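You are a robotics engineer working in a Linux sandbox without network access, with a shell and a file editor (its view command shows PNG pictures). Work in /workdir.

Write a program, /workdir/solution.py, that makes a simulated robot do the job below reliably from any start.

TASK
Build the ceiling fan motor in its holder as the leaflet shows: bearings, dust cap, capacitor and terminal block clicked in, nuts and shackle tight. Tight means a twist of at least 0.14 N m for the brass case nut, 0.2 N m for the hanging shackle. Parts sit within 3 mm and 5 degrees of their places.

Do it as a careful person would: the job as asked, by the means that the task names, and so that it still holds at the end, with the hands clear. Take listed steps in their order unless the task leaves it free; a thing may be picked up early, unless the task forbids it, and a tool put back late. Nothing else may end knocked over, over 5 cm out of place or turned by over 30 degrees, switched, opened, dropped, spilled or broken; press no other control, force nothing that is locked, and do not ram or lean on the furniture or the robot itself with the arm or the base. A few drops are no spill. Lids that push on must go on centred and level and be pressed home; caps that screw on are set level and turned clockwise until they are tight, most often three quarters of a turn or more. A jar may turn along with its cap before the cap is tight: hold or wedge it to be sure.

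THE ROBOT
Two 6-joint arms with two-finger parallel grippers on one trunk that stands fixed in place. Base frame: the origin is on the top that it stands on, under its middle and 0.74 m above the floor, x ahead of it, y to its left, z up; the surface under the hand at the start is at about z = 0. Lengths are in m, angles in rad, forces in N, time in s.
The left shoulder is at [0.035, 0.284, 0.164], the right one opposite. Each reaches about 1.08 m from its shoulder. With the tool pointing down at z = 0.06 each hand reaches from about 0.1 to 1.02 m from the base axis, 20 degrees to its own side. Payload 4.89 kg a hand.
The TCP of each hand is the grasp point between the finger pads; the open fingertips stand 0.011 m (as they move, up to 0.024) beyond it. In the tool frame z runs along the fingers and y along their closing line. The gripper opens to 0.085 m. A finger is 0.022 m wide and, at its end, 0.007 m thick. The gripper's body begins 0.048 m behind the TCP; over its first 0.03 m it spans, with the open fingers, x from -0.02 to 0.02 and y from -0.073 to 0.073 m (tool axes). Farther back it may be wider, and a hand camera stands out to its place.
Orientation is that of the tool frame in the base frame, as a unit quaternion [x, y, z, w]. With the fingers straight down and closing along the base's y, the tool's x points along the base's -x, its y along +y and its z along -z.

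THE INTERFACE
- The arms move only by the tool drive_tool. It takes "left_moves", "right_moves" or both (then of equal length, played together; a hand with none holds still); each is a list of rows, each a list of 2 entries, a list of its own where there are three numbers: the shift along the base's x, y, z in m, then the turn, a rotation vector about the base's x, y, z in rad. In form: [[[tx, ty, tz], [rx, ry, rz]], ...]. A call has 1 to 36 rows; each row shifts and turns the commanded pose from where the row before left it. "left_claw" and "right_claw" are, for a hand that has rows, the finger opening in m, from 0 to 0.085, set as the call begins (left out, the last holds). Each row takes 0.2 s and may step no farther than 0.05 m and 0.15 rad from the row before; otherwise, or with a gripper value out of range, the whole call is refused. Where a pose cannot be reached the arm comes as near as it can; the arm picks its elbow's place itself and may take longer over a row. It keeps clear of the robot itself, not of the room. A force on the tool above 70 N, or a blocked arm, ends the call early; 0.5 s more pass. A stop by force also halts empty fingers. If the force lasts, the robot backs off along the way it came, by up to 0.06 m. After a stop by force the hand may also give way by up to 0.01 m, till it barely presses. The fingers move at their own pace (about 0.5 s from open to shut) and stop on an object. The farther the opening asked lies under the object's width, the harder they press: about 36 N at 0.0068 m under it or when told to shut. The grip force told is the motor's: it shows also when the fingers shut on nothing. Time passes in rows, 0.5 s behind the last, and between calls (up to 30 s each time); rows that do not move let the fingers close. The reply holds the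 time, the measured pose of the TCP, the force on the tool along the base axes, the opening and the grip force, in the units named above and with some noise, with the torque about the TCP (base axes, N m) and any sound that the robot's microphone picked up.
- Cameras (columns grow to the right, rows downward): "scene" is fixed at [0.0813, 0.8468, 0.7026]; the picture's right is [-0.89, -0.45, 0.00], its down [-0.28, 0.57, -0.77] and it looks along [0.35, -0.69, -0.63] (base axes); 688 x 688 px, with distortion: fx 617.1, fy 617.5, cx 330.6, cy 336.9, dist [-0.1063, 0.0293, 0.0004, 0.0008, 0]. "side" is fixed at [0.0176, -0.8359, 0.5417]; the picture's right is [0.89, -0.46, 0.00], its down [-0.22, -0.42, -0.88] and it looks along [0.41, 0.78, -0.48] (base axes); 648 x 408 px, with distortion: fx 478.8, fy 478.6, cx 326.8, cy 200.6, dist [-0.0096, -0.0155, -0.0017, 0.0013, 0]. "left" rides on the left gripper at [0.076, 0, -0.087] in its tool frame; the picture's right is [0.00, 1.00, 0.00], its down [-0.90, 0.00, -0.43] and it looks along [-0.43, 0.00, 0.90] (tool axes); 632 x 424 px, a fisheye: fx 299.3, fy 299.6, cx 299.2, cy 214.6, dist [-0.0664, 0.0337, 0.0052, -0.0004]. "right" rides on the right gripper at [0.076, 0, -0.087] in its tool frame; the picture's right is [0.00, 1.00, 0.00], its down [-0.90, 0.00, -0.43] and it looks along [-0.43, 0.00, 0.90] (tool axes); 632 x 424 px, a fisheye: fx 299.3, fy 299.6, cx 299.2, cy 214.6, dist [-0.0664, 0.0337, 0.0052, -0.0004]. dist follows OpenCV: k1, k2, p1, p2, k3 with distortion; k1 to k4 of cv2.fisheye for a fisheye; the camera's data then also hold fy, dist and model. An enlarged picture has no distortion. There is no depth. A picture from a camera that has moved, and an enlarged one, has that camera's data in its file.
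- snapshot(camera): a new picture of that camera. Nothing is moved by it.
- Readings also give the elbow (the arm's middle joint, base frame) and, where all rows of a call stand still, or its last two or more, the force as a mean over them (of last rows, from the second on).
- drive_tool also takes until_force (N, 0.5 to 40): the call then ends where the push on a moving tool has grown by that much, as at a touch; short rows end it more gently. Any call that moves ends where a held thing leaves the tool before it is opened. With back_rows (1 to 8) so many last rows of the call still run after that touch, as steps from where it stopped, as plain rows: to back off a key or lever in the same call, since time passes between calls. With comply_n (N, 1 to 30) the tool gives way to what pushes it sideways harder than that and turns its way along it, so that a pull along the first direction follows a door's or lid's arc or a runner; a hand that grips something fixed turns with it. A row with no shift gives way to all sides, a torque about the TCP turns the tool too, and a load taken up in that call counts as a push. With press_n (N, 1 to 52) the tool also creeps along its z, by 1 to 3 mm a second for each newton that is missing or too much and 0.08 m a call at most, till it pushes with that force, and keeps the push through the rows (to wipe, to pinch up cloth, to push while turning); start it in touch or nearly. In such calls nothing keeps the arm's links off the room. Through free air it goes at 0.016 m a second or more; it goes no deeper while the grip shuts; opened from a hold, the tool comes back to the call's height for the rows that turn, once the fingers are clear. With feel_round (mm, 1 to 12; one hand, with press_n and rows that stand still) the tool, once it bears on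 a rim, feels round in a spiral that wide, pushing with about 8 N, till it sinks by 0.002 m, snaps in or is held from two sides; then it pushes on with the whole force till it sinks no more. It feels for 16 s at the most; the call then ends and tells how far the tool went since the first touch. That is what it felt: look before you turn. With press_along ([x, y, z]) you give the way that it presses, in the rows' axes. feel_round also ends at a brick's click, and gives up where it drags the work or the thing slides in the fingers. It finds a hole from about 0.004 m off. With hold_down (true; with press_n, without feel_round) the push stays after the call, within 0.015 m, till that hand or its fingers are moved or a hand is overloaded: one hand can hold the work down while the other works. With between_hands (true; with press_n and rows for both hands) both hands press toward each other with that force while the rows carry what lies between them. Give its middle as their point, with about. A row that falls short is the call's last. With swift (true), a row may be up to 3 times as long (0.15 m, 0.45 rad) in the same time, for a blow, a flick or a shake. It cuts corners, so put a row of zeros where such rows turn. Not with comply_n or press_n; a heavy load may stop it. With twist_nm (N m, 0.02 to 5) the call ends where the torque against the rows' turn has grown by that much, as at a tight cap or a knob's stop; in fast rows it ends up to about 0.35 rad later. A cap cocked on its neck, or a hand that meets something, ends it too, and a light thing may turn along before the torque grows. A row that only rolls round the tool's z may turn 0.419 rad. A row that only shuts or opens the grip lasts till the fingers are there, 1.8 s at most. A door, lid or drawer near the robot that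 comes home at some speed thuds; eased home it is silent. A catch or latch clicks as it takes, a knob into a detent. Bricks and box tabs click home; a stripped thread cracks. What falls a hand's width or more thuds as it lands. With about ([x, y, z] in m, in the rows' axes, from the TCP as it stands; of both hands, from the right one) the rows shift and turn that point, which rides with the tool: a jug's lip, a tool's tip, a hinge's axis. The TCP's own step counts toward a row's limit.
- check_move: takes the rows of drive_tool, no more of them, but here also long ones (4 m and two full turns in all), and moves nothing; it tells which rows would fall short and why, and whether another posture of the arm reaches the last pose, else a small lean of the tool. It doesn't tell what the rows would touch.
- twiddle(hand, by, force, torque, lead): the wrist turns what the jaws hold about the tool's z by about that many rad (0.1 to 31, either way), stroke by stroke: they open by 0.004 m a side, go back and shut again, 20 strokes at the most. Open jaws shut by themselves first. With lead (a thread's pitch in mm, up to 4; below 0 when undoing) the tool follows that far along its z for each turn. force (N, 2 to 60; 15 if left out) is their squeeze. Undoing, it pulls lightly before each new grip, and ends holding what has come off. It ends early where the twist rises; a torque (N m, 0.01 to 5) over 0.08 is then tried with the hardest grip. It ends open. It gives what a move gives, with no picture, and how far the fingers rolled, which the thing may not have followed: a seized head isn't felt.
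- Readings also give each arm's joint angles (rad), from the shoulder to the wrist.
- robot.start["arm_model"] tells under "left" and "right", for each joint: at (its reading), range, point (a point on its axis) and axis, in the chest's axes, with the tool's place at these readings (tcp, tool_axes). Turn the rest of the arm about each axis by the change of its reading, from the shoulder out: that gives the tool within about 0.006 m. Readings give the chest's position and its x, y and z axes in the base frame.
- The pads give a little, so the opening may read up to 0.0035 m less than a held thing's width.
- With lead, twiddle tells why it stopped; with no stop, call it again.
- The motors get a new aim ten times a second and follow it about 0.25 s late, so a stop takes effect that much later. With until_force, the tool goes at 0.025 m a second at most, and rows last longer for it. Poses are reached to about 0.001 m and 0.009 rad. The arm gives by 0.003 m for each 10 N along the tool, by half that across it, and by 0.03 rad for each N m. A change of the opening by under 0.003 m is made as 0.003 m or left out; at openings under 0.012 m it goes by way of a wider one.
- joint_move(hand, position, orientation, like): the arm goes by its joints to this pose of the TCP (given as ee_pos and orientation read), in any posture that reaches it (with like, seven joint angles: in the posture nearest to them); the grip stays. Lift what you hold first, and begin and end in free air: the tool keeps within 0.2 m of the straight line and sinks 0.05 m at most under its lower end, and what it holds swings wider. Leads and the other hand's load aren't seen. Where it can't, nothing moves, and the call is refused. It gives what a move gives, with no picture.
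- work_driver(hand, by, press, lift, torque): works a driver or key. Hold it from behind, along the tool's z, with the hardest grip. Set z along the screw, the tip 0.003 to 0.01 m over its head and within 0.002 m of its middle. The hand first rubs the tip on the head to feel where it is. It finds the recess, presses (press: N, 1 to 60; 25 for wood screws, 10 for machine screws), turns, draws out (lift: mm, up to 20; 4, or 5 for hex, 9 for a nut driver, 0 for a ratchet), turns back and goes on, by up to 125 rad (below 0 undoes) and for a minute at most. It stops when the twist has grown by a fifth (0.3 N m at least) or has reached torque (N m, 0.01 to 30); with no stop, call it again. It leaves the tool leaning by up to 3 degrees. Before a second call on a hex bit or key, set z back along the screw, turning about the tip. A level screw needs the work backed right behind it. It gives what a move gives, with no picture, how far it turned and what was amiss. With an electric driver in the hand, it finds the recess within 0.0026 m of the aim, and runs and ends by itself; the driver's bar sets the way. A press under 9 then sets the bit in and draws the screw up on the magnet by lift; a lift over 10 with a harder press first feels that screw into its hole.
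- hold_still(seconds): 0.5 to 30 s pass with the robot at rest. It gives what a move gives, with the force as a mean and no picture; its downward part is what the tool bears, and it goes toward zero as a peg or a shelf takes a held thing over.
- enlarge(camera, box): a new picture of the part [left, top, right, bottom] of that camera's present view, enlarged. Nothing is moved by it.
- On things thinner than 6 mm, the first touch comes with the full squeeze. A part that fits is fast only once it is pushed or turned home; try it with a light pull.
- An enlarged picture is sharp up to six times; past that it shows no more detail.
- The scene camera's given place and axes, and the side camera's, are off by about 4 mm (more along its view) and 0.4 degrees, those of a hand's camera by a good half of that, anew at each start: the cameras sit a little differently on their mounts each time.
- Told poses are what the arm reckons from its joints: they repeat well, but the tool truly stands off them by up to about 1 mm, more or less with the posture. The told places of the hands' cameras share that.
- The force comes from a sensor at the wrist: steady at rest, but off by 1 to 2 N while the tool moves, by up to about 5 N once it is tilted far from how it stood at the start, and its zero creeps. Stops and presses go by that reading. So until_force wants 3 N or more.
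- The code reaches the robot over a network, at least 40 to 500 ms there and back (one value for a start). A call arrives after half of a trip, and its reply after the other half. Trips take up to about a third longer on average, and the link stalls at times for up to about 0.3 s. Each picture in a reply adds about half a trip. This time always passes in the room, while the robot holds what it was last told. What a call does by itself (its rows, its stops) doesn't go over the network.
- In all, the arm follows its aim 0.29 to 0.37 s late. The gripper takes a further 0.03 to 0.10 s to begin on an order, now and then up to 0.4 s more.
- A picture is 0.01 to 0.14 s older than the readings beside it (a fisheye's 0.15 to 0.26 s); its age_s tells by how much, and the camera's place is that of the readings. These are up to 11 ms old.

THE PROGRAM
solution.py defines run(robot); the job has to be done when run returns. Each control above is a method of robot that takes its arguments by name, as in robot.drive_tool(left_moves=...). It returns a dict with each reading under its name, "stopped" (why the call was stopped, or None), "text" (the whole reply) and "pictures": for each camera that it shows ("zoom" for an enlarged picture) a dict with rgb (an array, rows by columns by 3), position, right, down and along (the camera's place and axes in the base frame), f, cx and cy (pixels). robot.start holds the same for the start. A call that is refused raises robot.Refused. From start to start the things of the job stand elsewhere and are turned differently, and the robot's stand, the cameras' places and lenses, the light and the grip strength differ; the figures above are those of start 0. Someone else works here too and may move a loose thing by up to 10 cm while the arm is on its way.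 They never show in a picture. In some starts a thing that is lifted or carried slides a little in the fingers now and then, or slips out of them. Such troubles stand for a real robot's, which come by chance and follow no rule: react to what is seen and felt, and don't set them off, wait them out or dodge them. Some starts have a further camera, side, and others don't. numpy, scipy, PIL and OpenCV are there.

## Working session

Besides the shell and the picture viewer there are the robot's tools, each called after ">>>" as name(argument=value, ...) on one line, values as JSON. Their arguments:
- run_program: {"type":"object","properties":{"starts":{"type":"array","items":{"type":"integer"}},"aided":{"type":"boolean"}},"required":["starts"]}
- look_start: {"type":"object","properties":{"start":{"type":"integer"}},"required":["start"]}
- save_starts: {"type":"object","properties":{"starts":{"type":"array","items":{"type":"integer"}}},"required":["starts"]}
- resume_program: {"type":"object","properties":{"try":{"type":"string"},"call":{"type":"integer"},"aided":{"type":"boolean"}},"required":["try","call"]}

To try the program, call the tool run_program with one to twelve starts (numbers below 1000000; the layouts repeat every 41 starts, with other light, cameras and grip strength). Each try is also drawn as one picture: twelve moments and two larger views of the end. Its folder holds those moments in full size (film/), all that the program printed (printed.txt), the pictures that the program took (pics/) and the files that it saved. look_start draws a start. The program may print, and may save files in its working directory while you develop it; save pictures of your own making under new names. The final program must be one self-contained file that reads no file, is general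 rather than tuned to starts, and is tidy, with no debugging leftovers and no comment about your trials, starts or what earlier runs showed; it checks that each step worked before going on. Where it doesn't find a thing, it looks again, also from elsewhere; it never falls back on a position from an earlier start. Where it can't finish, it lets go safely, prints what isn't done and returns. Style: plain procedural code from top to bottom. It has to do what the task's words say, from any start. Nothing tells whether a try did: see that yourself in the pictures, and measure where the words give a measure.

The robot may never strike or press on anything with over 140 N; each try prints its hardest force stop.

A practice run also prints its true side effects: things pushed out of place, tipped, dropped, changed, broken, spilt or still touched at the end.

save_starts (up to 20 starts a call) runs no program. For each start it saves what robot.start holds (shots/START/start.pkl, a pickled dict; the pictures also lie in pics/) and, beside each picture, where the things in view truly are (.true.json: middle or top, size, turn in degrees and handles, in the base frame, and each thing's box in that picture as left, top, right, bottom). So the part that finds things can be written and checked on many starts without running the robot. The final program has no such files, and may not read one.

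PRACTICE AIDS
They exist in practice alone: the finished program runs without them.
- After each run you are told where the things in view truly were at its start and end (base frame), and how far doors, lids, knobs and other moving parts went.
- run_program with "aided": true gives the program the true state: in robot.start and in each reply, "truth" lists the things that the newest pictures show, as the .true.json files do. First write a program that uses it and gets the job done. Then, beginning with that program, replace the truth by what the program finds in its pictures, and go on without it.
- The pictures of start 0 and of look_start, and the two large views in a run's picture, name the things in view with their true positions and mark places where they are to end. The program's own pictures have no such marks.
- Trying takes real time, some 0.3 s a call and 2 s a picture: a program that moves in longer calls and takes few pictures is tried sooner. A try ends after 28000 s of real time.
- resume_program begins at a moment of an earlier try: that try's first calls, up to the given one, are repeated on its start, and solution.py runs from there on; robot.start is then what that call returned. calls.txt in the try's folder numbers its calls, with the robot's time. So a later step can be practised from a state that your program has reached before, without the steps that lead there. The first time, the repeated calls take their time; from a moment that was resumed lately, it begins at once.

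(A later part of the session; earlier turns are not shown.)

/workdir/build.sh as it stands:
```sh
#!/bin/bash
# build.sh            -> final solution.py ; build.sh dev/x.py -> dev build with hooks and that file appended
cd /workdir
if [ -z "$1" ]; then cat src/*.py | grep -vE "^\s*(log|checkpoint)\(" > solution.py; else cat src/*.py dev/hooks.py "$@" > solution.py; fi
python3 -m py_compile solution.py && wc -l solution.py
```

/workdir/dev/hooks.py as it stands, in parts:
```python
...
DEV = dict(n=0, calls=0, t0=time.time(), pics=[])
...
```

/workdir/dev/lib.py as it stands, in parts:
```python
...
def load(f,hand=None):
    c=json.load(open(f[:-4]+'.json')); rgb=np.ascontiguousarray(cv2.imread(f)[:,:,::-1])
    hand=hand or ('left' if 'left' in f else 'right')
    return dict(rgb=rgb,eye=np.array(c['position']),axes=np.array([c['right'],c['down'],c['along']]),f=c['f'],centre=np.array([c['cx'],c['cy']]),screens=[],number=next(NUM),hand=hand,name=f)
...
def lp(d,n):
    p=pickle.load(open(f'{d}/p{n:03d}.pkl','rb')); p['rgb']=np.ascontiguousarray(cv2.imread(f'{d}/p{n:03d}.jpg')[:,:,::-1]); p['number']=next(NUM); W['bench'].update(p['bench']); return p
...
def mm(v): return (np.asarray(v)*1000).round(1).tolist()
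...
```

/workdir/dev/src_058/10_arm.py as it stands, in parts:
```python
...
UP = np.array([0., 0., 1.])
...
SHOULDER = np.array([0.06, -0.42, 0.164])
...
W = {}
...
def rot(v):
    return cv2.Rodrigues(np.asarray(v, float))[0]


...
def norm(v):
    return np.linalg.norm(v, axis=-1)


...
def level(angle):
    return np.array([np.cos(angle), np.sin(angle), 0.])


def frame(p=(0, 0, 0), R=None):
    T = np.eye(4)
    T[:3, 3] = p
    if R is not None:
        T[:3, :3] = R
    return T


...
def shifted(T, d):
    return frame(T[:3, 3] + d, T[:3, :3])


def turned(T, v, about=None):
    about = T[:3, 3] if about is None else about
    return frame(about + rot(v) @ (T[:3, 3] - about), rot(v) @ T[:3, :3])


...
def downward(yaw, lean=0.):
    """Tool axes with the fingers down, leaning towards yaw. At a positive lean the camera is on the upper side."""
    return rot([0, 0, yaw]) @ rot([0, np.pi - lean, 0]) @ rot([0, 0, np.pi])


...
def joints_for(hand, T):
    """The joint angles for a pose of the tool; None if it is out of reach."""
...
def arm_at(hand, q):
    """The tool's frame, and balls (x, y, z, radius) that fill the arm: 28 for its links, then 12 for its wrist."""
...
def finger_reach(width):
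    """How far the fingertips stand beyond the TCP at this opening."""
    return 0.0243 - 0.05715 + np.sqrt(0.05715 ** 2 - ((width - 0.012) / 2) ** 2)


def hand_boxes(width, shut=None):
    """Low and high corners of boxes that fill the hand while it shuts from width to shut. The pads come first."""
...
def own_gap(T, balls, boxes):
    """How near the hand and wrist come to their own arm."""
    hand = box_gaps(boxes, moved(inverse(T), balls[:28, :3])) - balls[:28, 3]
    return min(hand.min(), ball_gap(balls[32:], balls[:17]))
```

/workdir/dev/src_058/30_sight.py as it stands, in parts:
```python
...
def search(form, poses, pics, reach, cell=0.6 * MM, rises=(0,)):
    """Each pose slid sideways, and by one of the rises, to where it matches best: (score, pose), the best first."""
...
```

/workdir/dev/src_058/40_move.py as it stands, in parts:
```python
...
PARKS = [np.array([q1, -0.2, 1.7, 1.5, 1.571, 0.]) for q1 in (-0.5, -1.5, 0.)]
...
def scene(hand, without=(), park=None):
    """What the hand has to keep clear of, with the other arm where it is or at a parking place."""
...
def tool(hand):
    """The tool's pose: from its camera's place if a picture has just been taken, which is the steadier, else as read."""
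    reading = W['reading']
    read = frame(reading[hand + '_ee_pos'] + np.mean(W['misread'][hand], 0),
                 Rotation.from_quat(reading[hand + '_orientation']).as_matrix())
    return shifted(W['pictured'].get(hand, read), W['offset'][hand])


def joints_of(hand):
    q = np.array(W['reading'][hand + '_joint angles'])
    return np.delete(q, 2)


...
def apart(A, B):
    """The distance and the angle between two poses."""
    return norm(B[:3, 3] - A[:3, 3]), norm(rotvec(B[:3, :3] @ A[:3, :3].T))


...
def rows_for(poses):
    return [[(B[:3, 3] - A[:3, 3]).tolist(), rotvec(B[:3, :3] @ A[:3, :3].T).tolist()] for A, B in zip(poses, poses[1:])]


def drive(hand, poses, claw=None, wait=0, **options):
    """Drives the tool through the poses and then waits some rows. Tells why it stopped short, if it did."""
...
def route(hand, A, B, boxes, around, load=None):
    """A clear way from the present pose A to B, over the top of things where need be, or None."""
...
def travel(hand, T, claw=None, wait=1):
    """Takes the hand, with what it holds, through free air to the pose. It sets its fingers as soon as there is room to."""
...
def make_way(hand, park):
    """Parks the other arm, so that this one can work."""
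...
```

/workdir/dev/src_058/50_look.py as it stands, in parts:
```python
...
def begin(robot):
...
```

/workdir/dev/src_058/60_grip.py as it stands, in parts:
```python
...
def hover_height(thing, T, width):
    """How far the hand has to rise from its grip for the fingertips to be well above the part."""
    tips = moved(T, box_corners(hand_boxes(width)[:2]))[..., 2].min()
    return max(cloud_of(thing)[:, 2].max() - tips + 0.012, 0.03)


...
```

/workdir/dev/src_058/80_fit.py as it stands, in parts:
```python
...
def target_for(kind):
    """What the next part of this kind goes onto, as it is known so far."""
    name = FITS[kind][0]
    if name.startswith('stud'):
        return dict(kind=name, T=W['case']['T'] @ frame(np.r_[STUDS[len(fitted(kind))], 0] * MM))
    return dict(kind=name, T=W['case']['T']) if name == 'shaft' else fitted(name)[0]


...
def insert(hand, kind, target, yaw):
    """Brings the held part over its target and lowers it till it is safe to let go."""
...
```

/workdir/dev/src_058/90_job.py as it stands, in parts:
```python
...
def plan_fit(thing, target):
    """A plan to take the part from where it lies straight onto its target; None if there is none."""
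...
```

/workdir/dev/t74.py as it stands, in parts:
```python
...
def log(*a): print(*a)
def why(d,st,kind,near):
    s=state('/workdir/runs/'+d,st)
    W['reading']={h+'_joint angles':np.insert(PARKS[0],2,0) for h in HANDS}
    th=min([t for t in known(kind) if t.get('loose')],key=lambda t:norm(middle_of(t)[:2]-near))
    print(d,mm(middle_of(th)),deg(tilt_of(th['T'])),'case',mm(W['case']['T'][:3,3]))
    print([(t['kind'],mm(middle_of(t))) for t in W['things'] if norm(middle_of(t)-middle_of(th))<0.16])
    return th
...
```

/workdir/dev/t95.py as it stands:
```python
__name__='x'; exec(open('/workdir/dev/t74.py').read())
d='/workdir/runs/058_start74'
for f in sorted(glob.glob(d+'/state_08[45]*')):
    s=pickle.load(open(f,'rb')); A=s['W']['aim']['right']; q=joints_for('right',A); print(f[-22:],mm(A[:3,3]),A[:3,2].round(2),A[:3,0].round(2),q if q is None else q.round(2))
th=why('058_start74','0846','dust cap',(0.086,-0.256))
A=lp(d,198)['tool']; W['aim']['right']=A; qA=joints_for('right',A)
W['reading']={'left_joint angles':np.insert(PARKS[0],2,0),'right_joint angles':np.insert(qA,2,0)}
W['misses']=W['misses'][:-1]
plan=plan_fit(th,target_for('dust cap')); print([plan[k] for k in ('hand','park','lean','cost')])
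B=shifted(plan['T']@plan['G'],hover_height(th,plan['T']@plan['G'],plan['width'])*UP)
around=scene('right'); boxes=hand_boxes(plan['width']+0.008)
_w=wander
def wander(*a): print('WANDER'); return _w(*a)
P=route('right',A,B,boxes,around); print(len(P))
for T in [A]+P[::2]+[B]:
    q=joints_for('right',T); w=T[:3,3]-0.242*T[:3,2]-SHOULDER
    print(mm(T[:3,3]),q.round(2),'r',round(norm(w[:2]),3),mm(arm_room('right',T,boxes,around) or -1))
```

```bash
cd /workdir && cat dev/go2.py | head -40; cat dev/lib.py | head -30; grep -h "right 15 60 0\|right 15 40 0" runs/057*/log.txt | cut -c1-900
cat > dev/x1.py <<'EOF'
def run(robot):
    begin(robot)
    s=pickle.load(open(glob.glob('/workdir/runs/058_start74/state_0846*')[0],'rb'))['W']
    W['case']=s['case']; W['things']=s['things']; W['surroundings'],W['wall']=s['surroundings'],s['wall']
    hand='right'
    try:
        make_way(hand,0)
        for az,lean,flip in ((20,60,0),(20,40,0),(20,60,1),(70,55,0)):
            out=level(np.radians(az)); R=downward(np.radians(az+180),np.radians(lean))
            if flip: R=R@rot(np.pi*UP)
            def P(r,z): return frame(SHOULDER*(1,1,0)+r*out+z*UP-R@(0,0,finger_reach(0.024)),R)
            try: travel(hand,P(0.2,0.12),claw=0.024)
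            except Trouble as e: log(hand,az,lean,flip,'no travel',e); continue
            for z in (0.012,0.025,0.04,0.055,0.07,0.1):
                rs=np.arange(0.15,0.069,-0.004)
                poses=[W['aim'][hand],P(0.2,z),P(0.16,z)]+[P(r,z) for r in rs]
                b=hand_boxes(0.024); gaps=[]
                for T in poses[3:]:
                    q=joints_for(hand,T)
                    gaps.append(None if q is None else round(1000*own_gap(T,arm_at(hand,q)[1],b)))
                t=robot.check_move(**{hand+'_moves':rows_for(poses)})
                log(az,lean,flip,z,list(zip(range(3,40),gaps)),repr(t['text'][:420]),[k for k in t])
        A=pickle.load(open('/workdir/runs/058_start74/p198.pkl','rb'))['tool']
        travel(hand,A,claw=0.058)
        poses=pickle.load(open('/workdir/dev/path74.pkl','rb'))
        for i in range(0,110,6):
            part=poses[i:i+6]
            t=robot.check_move(right_moves=rows_for([W['aim'][hand]]+poses[i:i+30]))['text']
            st=drive(hand,part)
            w=part[-1][:3,3]-0.242*part[-1][:3,2]-SHOULDER
            log(i,round(norm(w[:2]),3),st,mm(apart(tool(hand),part[-1])[0]),joints_of(hand).round(2),joints_for(hand,part[-1]).round(2),repr(t[:300]))
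            if st or apart(tool(hand),part[-1])[0]>0.01:
                log(DEV['last']['text']); break
    except Exception: log('FATAL', traceback.format_exc())
EOF
echo "pickle.dump(P,open('/workdir/dev/path74.pkl','wb'))" >> dev/t95.py; python3 dev/t95.py >/dev/null; ./build.sh dev/go2.py dev/x1.py; python3 - <<'EOF'
import pickle,glob,numpy as np
rs=[]
for f in glob.glob('/workdir/runs/058_start*/p[0-9]*.pkl'):
    p=pickle.load(open(f,'rb')); T=p['tool']; m=np.array([1,-1,1]) if p['hand']=='left' else np.ones(3)
    w=(T[:3,3]-0.242*T[:3,2])*m-[0.06,-0.42,0.164]; rs.append((np.hypot(w[0],w[1]),T[0,3],T[2,3]))
rs=np.array(rs); print(len(rs)); print(np.sort(rs[:,0])[:40].round(3)); print(np.sort(rs[:,1])[:30].round(3)); print(np.sort(rs[:,2])[-10:].round(3))
EOF
```

```text
KINDNAME = {'bright rotor ring': 'rotor ring', 'rewound stator': 'stator', 'brass spacer': 'spacer', 'small copper-brown cover': 'cover', 'case washer': 'washer', 'blue carrier plate': 'carrier plate', 'black rubber sleeve': 'sleeve', 'copper-brown canopy': 'canopy', 'red-sealed bearing': 'red bearing', 'brass case nut': 'nut', 'blue-sealed bearing': 'blue bearing', 'steel dust cap': 'dust cap', 'white can capacitor': 'capacitor', 'terminal block': 'terminal block', 'hanging shackle': 'shackle'}
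def true_off(thing):
    c = [np.array(t.get('middle', t.get('centre'))) - middle_of(thing) for t in DEV['last'].get('truth', DEV.get('truths', [])) if KINDNAME.get(t['name']) == thing['kind']]
    return 'true-est ' + str(mm(min(c, key=norm))) if c else ''
_call2 = call
def call(name, **a):
    r = _call2(name, **a)
    if r.get('truth'): DEV['truths'] = r['truth']
    return r
_inspect, _measure = inspect, measure
def inspect(thing):
    k, m = thing['kind'], middle_of(thing); ok = _inspect(thing)
    log('inspect', k, '->', thing['kind'] if ok else 'NOT THERE', f"p{DEV['n'] - 1:03d}", round(thing['score'], 2), mm(middle_of(thing)), 'moved', round(1000 * norm(middle_of(thing) - m), 1), 'tilt', deg(tilt_of(thing['T'])), true_off(thing))
    return ok
def measure(thing, pics, rises=(0,)):
    s = _measure(thing, pics, rises)
    if true_off(thing): log('   ', true_off(thing))
    return s
_survey, _fit_part, _run, _again = survey, fit_part, run, survey_again
def survey():
    _survey()
    log('things', [(t['kind'], round(t.get('score', 0), 2), mm(middle_of(t))) for t in W['things']])
    log('survey lacks', [k for i, k in enumerate(PARTS) if sum(t['kind'] == k for t in W['things']) <= PARTS[:i].count(k)])
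    checkpoint('survey')
def survey_again():
    _again(); log('things', [(t['kind'], round(t.get('score', 0), 2), mm(middle_of(t))) for t in W['things'] if t.get('loose')])
def fit_part(kind):
    _fit_part(kind); checkpoint(kind.split()[0])
def run(robot):
    try: _run(robot); log('unfitted', unfitted())
    except Exception: log('FATAL', traceback.format_exc())
import os; os.environ["OPENBLAS_NUM_THREADS"]="1"; import cv2; cv2.setNumThreads(1)
import glob, json, time, os, sys, pickle
for f in sorted(glob.glob('/workdir/src/*.py')): exec(compile(open(f).read(), f, 'exec'))
W['shapes']=SH=build_shapes(); W['bench']={}; W['layers']={}; import itertools; NUM=itertools.count(100000)
def load(f,hand=None):
    c=json.load(open(f[:-4]+'.json')); rgb=np.ascontiguousarray(cv2.imread(f)[:,:,::-1])
    hand=hand or ('left' if 'left' in f else 'right')
    return dict(rgb=rgb,eye=np.array(c['position']),axes=np.array([c['right'],c['down'],c['along']]),f=c['f'],centre=np.array([c['cx'],c['cy']]),screens=[],number=next(NUM),hand=hand,name=f)
def overlay(form,T,pic,size=420,crop=True):
    _,uv,n,l=outline(form,T,pic,3000)
    c=project(pic,moved(T,form['middle'])); r=form['size']*1.15*pic['f']/norm(moved(T,form['middle'])-pic['eye'])
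    if not crop: c=np.array([316,316.]); r=316
    k=size/2/r; im=cv2.warpAffine(pic['rgb'][:,:,::-1].copy(),np.array([[k,0,size/2-k*c[0]],[0,k,size/2-k*c[1]]]),(size,size),flags=2)
    im=(255*(im/255.)**.75).astype(np.uint8)
    for p in (uv-c)*k+size/2: cv2.circle(im,(int(p[0]*8),int(p[1]*8)),6,(0,255,0),-1,cv2.LINE_AA,3)
    return im
def sheet(ims,cols):
    ims=list(ims)
    while len(ims)%cols: ims.append(0*ims[0])
    cv2.imwrite('/workdir/dev/m.png',np.vstack([np.hstack(ims[i:i+cols]) for i in range(0,len(ims),cols)]))
def label(im,t): cv2.putText(im,t,(2,12),0,.42,(0,255,255),1); return im
sys.path.insert(0,'/workdir/dev')
from truth import truth
NAMES={'bright rotor ring':'rotor ring','rewound stator':'stator','brass spacer':'spacer','small copper-brown cover':'cover','case washer':'washer','blue carrier plate':'carrier plate','black rubber sleeve':'sleeve','copper-brown canopy':'canopy','red-sealed bearing':'red bearing','brass case nut':'nut','blue-sealed bearing':'blue bearing','steel dust cap':'dust cap'}
def survey_dir(s): return '/workdir/runs/007_start0' if s==0 else f'/workdir/runs/008_start{s}'
def lp(d,n):
    p=pickle.load(open(f'{d}/p{n:03d}.pkl','rb')); p['rgb']=np.ascontiguousarray(cv2.imread(f'{d}/p{n:03d}.jpg')[:,:,::-1]); p['number']=next(NUM); W['bench'].update(p['bench']); return p
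def state(d,name=''):
    s=pickle.load(open(sorted(glob.glob(f'{d}/state_*{name}*.pkl'))[-1],'rb')); W.update(s['W']); return s
def mm(v): return (np.asarray(v)*1000).round(1).tolist()
[4 16s] right 15 40 0 [(3, 54), (4, 50), (5, 46), (6, 42), (7, 38), (8, 34), (9, 29), (10, 25), (11, 21), (12, 17), (13, 13), (14, 9), (15, 5), (16, 1), (17, -3), (18, -6), (19, -10), (20, -14), (21, -17), (22, -20), (23, -24)] right hand would fall short: row 18, 19, 20, 21, 22, 23 (row 18: the arm would meet the robot's body; short by 0.004 m and 0.0 rad; no clear posture reaches the last pose from here)
[5 19s] right 15 60 0 [(3, 73), (4, 69), (5, 65), (6, 61), (7, 57), (8, 53), (9, 49), (10, 45), (11, 41), (12, 37), (13, 33), (14, 29), (15, 25), (16, 21), (17, 17), (18, 13), (19, 9), (20, 5), (21, 2), (22, -2), (23, -6)] right hand would fall short: row 21, 22, 23 (row 21: the arm would meet the robot's body; short by 0.004 m and 0.0 rad; no clear posture reaches the last pose from here)
2781 solution.py
2643
[0.203 0.204 0.215 0.216 0.216 0.217 0.218 0.218 0.218 0.22  0.22  0.221
 0.222 0.224 0.226 0.226 0.229 0.231 0.233 0.234 0.234 0.236 0.236 0.238
 0.24  0.241 0.241 0.243 0.244 0.245 0.245 0.245 0.246 0.246 0.247 0.247
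 0.249 0.25  0.25  0.25 ]
[0.06  0.078 0.081 0.082 0.082 0.089 0.092 0.093 0.093 0.094 0.094 0.094
 0.095 0.095 0.095 0.096 0.097 0.098 0.099 0.1   0.102 0.102 0.103 0.104
 0.105 0.105 0.108 0.114 0.117 0.121]
[0.323 0.323 0.323 0.324 0.324 0.324 0.324 0.324 0.324 0.324]
```

>>> run_program(starts=[74])

```text
start 74: the program ran to its end; ended at 64 s after 62 calls; force stops 0; side effects: none; picture: runs/059_start74/film.png
truly, at the start (base frame, m): bright rotor ring middle [0.282, 0.41, 0.01], turned -95.0 degrees; rewound stator middle [0.378, -0.131, 0.082], turned -80.0 degrees; brass spacer middle [0.397, -0.379, 0.007], turned -145.0 degrees; small copper-brown cover middle [0.368, 0.244, 0.019], turned -91.0 degrees; case washer middle [0.393, -0.245, 0.021], turned -80.0 degrees; case washer middle [0.401, -0.29, 0.021], turned -80.0 degrees; case washer middle [0.408, -0.336, 0.021], turned -80.0 degrees; blue carrier plate middle [0.121, 0.007, 0.014], turned 89.0 degrees; black rubber sleeve middle [0.157, -0.166, 0.014], turned 93.0 degrees; copper-brown canopy middle [0.157, 0.195, 0.034], turned 71.0 degrees; red-sealed bearing middle [0.225, -0.273, 0.005], turned 10.0 degrees; brass case nut middle [0.278, -0.316, 0.01], turned -57.0 degrees; brass case nut middle [0.438, -0.25, 0.022], turned 6.0 degrees; brass case nut middle [0.252, -0.076, 0.01], turned 9.0 degrees; blue-sealed bearing middle [0.277, -0.213, 0.006], turned -38.0 degrees; steel dust cap middle [0.086, -0.257, 0.006], turned -75.0 degrees
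truly, at the end (base frame, m): bright rotor ring middle [0.282, 0.41, 0.01], turned -95.0 degrees; rewound stator middle [0.378, -0.131, 0.082], turned -80.0 degrees; brass spacer middle [0.397, -0.379, 0.007], turned -145.0 degrees; small copper-brown cover middle [0.368, 0.244, 0.019], turned -91.0 degrees; case washer middle [0.393, -0.245, 0.021], turned -80.0 degrees; case washer middle [0.401, -0.29, 0.021], turned -80.0 degrees; case washer middle [0.408, -0.336, 0.021], turned -80.0 degrees; blue carrier plate middle [0.121, 0.007, 0.014], turned 89.0 degrees; black rubber sleeve middle [0.157, -0.166, 0.014], turned 93.0 degrees; copper-brown canopy middle [0.157, 0.195, 0.034], turned 71.0 degrees; red-sealed bearing middle [0.225, -0.273, 0.005], turned 10.0 degrees; brass case nut middle [0.278, -0.316, 0.01], turned -57.0 degrees; brass case nut middle [0.438, -0.25, 0.022], turned 6.0 degrees; brass case nut middle [0.252, -0.076, 0.01], turned 9.0 degrees; blue-sealed bearing middle [0.277, -0.213, 0.006], turned -38.0 degrees; steel dust cap middle [0.086, -0.257, 0.006], turned -75.0 degrees
```

```bash
cd /workdir && sed -e 's/right hand would fall short//; s/no clear posture reaches the last pose from here//' runs/059_start74/log.txt | python3 -c "
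import sys,re,ast
for l in sys.stdin:
    m=re.search(r'^(.*?)(\[\(3, .*?\)\]) (.*)',l)
    if m:
        g=dict(ast.literal_eval(m.group(2))); r=re.search(r'\(row (\d+): ([^;]*)',m.group(3))
        print(m.group(1), (f'row {r.group(1)} r={150-4*(int(r.group(1))-3)} gap={g.get(int(r.group(1)))} {r.group(2)}' if r else m.group(3)[:100]))
    else: print(l[:330].rstrip())
"
```

```text
[3 12s] 20 60 0 0.012  row 21 r=78 gap=10 the arm would meet the robot's body
[3 12s] 20 60 0 0.025  row 16 r=98 gap=29 the arm would meet the robot's body
[3 12s] 20 60 0 0.04  row 16 r=98 gap=24 the arm would meet the robot's body
[3 12s] 20 60 0 0.055  row 16 r=98 gap=22 the arm would meet the robot's body
[3 12s] 20 60 0 0.07  row 17 r=94 gap=17 the arm would meet the robot's body
[3 12s] 20 60 0 0.1  row 21 r=78 gap=3 the arm would meet the robot's body
[4 14s] 20 40 0 0.012  row 18 r=90 gap=-6 the arm would meet the robot's body
[4 14s] 20 40 0 0.025  row 16 r=98 gap=1 the arm would meet the robot's body
[4 14s] 20 40 0 0.04  row 15 r=102 gap=8 the arm would meet the robot's body
[4 14s] 20 40 0 0.055  row 15 r=102 gap=13 the arm would meet the robot's body
[4 14s] 20 40 0 0.07  row 16 r=98 gap=14 the arm would meet the robot's body
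[4 14s] 20 40 0 0.1  row 18 r=90 gap=1 the arm would meet the robot's body
[4 14s] right 20 60 1 no travel no clear way for the right hand
[5 18s] 70 55 0 0.012  row 18 r=90 gap=21 the arm would meet the robot's body
[5 18s] 70 55 0 0.025  row 14 r=106 gap=36 the arm would meet the robot's body
[5 18s] 70 55 0 0.04  row 14 r=106 gap=31 the arm would meet the robot's body
[5 18s] 70 55 0 0.055  row 14 r=106 gap=29 the arm would meet the robot's body
[5 18s] 70 55 0 0.07  row 15 r=102 gap=25 the arm would meet the robot's body
[5 18s] 70 55 0 0.1  row 21 r=78 gap=2 the arm would meet the robot's body
[7 25s] 0 0.696 None 0.5 [ 1.03  0.62  1.19  0.79  1.66 -0.08] [ 1.03  0.63  1.18  0.79  1.65 -0.08] 'every row is in reach'
[8 28s] 6 0.656 None 1.0 [ 1.11  0.55  1.37  0.9   1.76 -0.22] [ 1.11  0.55  1.37  0.9   1.76 -0.21] 'every row is in reach'
[9 30s] 12 0.627 None 0.7 [ 1.11  0.52  1.56  1.12  1.8  -0.25] [ 1.11  0.53  1.55  1.11  1.8  -0.24] 'every row is in reach'
[10 32s] 18 0.579 None 0.3 [ 0.97  0.29  1.63  1.16  1.9  -0.12] [ 0.97  0.29  1.63  1.16  1.9  -0.12] 'every row is in reach'
[11 34s] 24 0.513 None 0.4 [0.83 0.05 1.7  1.21 2.   0.  ] [0.83 0.06 1.7  1.2  2.   0.01] 'every row is in reach'
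[12 36s] 30 0.455 None 0.4 [ 0.84 -0.1   1.85  1.33  2.13  0.01] [ 0.85 -0.1   1.85  1.33  2.13  0.01] 'every row is in reach'
[13 38s] 36 0.444 None 0.2 [ 0.96 -0.13  1.96  1.55  2.21 -0.09] [ 0.96 -0.12  1.95  1.55  2.2  -0.09] 'every row is in reach'
[14 40s] 42 0.491 None 0.4 [ 0.94 -0.03  1.79  1.78  2.11 -0.18] [ 0.94 -0.03  1.79  1.78  2.11 -0.18] 'every row is in reach'
[15 42s] 48 0.397 None 0.1 [ 0.86 -0.27  1.82  1.88  2.09 -0.21] [ 0.87 -0.27  1.81  1.88  2.09 -0.2 ] 'every row is in reach'
[16 44s] 54 0.287 None 0.6 [ 0.79 -0.51  1.83  1.97  2.07 -0.22] [ 0.79 -0.51  1.83  1.97  2.07 -0.22] 'every row is in reach'
[17 47s] 60 0.191 None 0.3 [ 0.76 -0.73  1.87  2.06  2.05 -0.25] [ 0.77 -0.72  1.87  2.07  2.06 -0.24] 'every row is in reach'
[18 49s] 66 0.17 None 0.3 [ 1.   -0.83  2.    2.15  2.08 -0.23] [ 1.   -0.82  2.    2.16  2.09 -0.23] 'every row is in reach'
[19 51s] 72 0.154 None 0.3 [ 1.23 -0.93  2.13  2.24  2.11 -0.22] [ 1.24 -0.93  2.13  2.24  2.12 -0.21] 'every row is in reach'
[20 53s] 78 0.167 None 0.6 [ 1.48 -0.91  2.2   2.25  1.98 -0.29] [ 1.48 -0.91  2.2   2.26  1.98 -0.29] 'every row is in reach'
[21 55s] 84 0.195 None 0.3 [ 1.72 -0.83  2.26  2.23  1.75 -0.41] [ 1.71 -0.83  2.26  2.23  1.75 -0.42] 'every row is in reach'
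[22 57s] 90 0.223 None 0.2 [ 1.96 -0.76  2.31  2.21  1.52 -0.54] [ 1.95 -0.76  2.31  2.21  1.51 -0.54] 'every row is in reach'
[23 59s] 96 0.248 None 0.3 [ 2.19 -0.68  2.36  2.19  1.29 -0.66] [ 2.18 -0.68  2.36  2.19  1.28 -0.67] 'every row is in reach'
[24 62s] 102 0.282 None 0.5 [ 2.35 -0.56  2.41  2.18  1.17 -0.72] [ 2.35 -0.55  2.4   2.17  1.17 -0.72] 'every row is in reach'
[25 64s] 108 0.308 None 0.4 [ 2.39 -0.43  2.45  2.09  1.29 -0.78] [ 2.39 -0.43  2.45  2.09  1.28 -0.78] 'every row is in reach'
```

```bash
cd /workdir && nproc; tail -n +195 runs/058_start74/track.txt | head -5; grep -n "None *$" runs/05[0-8]*/log.txt | cut -c1-140; cat > dev/t96.py <<'EOF'
__name__='x'; exec(open('/workdir/dev/t74.py').read())
d='/workdir/runs/058_start74'
def log(*a): pass
th=why('058_start74','0846','dust cap',(0.086,-0.256))
A0=lp(d,198)['tool']; W['aim']['right']=A0; qA=joints_for('right',A0)
W['reading']={'left_joint angles':np.insert(PARKS[0],2,0),'right_joint angles':np.insert(qA,2,0)}
W['misses']=W['misses'][:-1]
plan=plan_fit(th,target_for('dust cap'))
B=shifted(plan['T']@plan['G'],hover_height(th,plan['T']@plan['G'],plan['width'])*UP)
boxes=hand_boxes(plan['width']+0.008)
def one(k):
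    r=np.random.default_rng(k)
    A=shifted(turned(A0,r.normal(0,0.001,3)),r.normal(0,0.0003,3))
    W['reading']['left_joint angles']=np.insert(PARKS[0]+r.normal(0,0.003,6),2,0)
    P=route('right',A,B,boxes,scene('right'))
    ds=[norm(T[:3,3]-(0.576,-0.364,0.445)) for T in P]; i=int(np.argmin(ds))
    pickle.dump(P,open(f'/workdir/dev/path74_{k}.pkl','wb'))
    Q=np.array([joints_for('right',T) for T in P if joints_for('right',T) is not None])
    return k,len(P),len(Q),i,round(ds[i],3),Q.min(0).round(2),Q.max(0).round(2)
import multiprocessing as mp
with mp.Pool(8) as p:
    for x in p.map(one,range(16)): print(*x)
EOF
sed -i "s/^__name__='x'; exec/__name__='x'; exec/" dev/t96.py; sed -i "s/^import multiprocessing as mp/one.__module__='__main__'; import multiprocessing as mp/" dev/t96.py; time python3 dev/t96.py | tail -16
```

```text
2
195 right [-0.1, -0.3, 0.2] [0.8, 1.6, -1.0]
196 right [-0.5, -0.6, -0.2] [1.3, 1.4, -1.2]
197 right [-0.7, -0.3, -0.4] [-0.7, -0.8, 4.8]
198 right [0.5, 0.5, 0.8] [-0.3, -0.9, 4.8]
199 left [0.2, 0.5, -0.3] [-2.5, -0.5, 1.5]
runs/050_start4/log.txt:19:[147 324s] TRY lean 55 at 0 press 0 claw 10 | z -0.5 F 3.2 | shut 10.4 0.2N z -0.4 F 2.6 | up 10.4 0.1N z 11.6 F 
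runs/052_start41/log.txt:123:[292 799s] TROUBLE the right hand stopped on its way: None
runs/052_start55/log.txt:487:[1016 2734s] TROUBLE the right hand stopped on its way: None
runs/052_start55/log.txt:490:[1019 2753s] TROUBLE the right hand stopped on its way: None
runs/053_start20/log.txt:116:[291 640s] TROUBLE the right hand stopped on its way: None 
runs/056_start33/log.txt:427:[891 2436s] TROUBLE the right hand stopped on its way: None 
runs/056_start33/log.txt:434:[909 2511s] TROUBLE the right hand stopped on its way: None 
runs/058_start74/log.txt:422:[846 2060s] TROUBLE the right hand stopped on its way: None 
runs/058_start74/log.txt:430:[849 2074s] TROUBLE the right hand stopped on its way: None 
0 132 132 32 0.376 [ 0.23 -0.46  0.83  0.69  1.07 -0.67] [2.4  0.72 2.61 1.91 2.39 0.38]
1 134 134 32 0.389 [ 0.22 -0.46  0.83  0.69  1.04 -0.67] [2.4  0.72 2.61 1.91 2.39 0.39]
2 134 134 32 0.389 [ 0.22 -0.46  0.83  0.69  1.04 -0.67] [2.4  0.72 2.61 1.91 2.39 0.39]
3 175 175 59 0.354 [ 0.73 -0.94  1.    0.68  1.12 -0.93] [2.44 0.72 2.61 2.26 2.39 0.07]
4 132 132 32 0.376 [ 0.23 -0.46  0.83  0.69  1.07 -0.67] [2.4  0.72 2.61 1.91 2.39 0.38]
5 156 156 56 0.247 [ 0.59 -0.81  1.    0.68  1.57 -1.14] [2.29 0.72 2.61 1.91 2.39 0.12]
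6 132 132 32 0.377 [ 0.23 -0.46  0.83  0.69  1.07 -0.67] [2.4  0.72 2.61 1.91 2.39 0.38]
7 175 175 59 0.354 [ 0.73 -0.96  1.    0.68  1.12 -0.93] [2.44 0.72 2.61 2.27 2.39 0.07]
8 132 132 32 0.376 [ 0.23 -0.46  0.83  0.69  1.07 -0.67] [2.4  0.72 2.61 1.91 2.39 0.38]
9 156 156 56 0.247 [ 0.59 -0.81  1.    0.68  1.57 -1.14] [2.29 0.72 2.61 1.91 2.39 0.12]
10 175 175 59 0.354 [ 0.73 -0.96  1.    0.68  1.12 -0.93] [2.44 0.72 2.61 2.27 2.39 0.07]
11 191 191 55 0.29 [ 0.58 -1.22  1.    0.68  1.57 -1.45] [2.31 0.72 2.73 2.31 2.39 0.07]
12 173 173 51 0.185 [ 0.17 -1.06  0.83  0.69  1.21 -1.51] [2.29 0.72 2.61 1.91 2.39 0.22]
13 175 175 59 0.354 [ 0.73 -0.94  1.    0.68  1.12 -0.93] [2.44 0.72 2.61 2.26 2.39 0.07]
14 132 132 16 0.397 [ 0.44 -0.46  0.83  0.69  1.18 -0.67] [2.41 0.71 2.61 1.91 2.39 0.27]
15 132 132 32 0.376 [ 0.23 -0.46  0.83  0.69  1.07 -0.67] [2.4  0.72 2.61 1.91 2.39 0.38]
real	0m15.729s
user	0m30.071s
sys	0m0.136s
```

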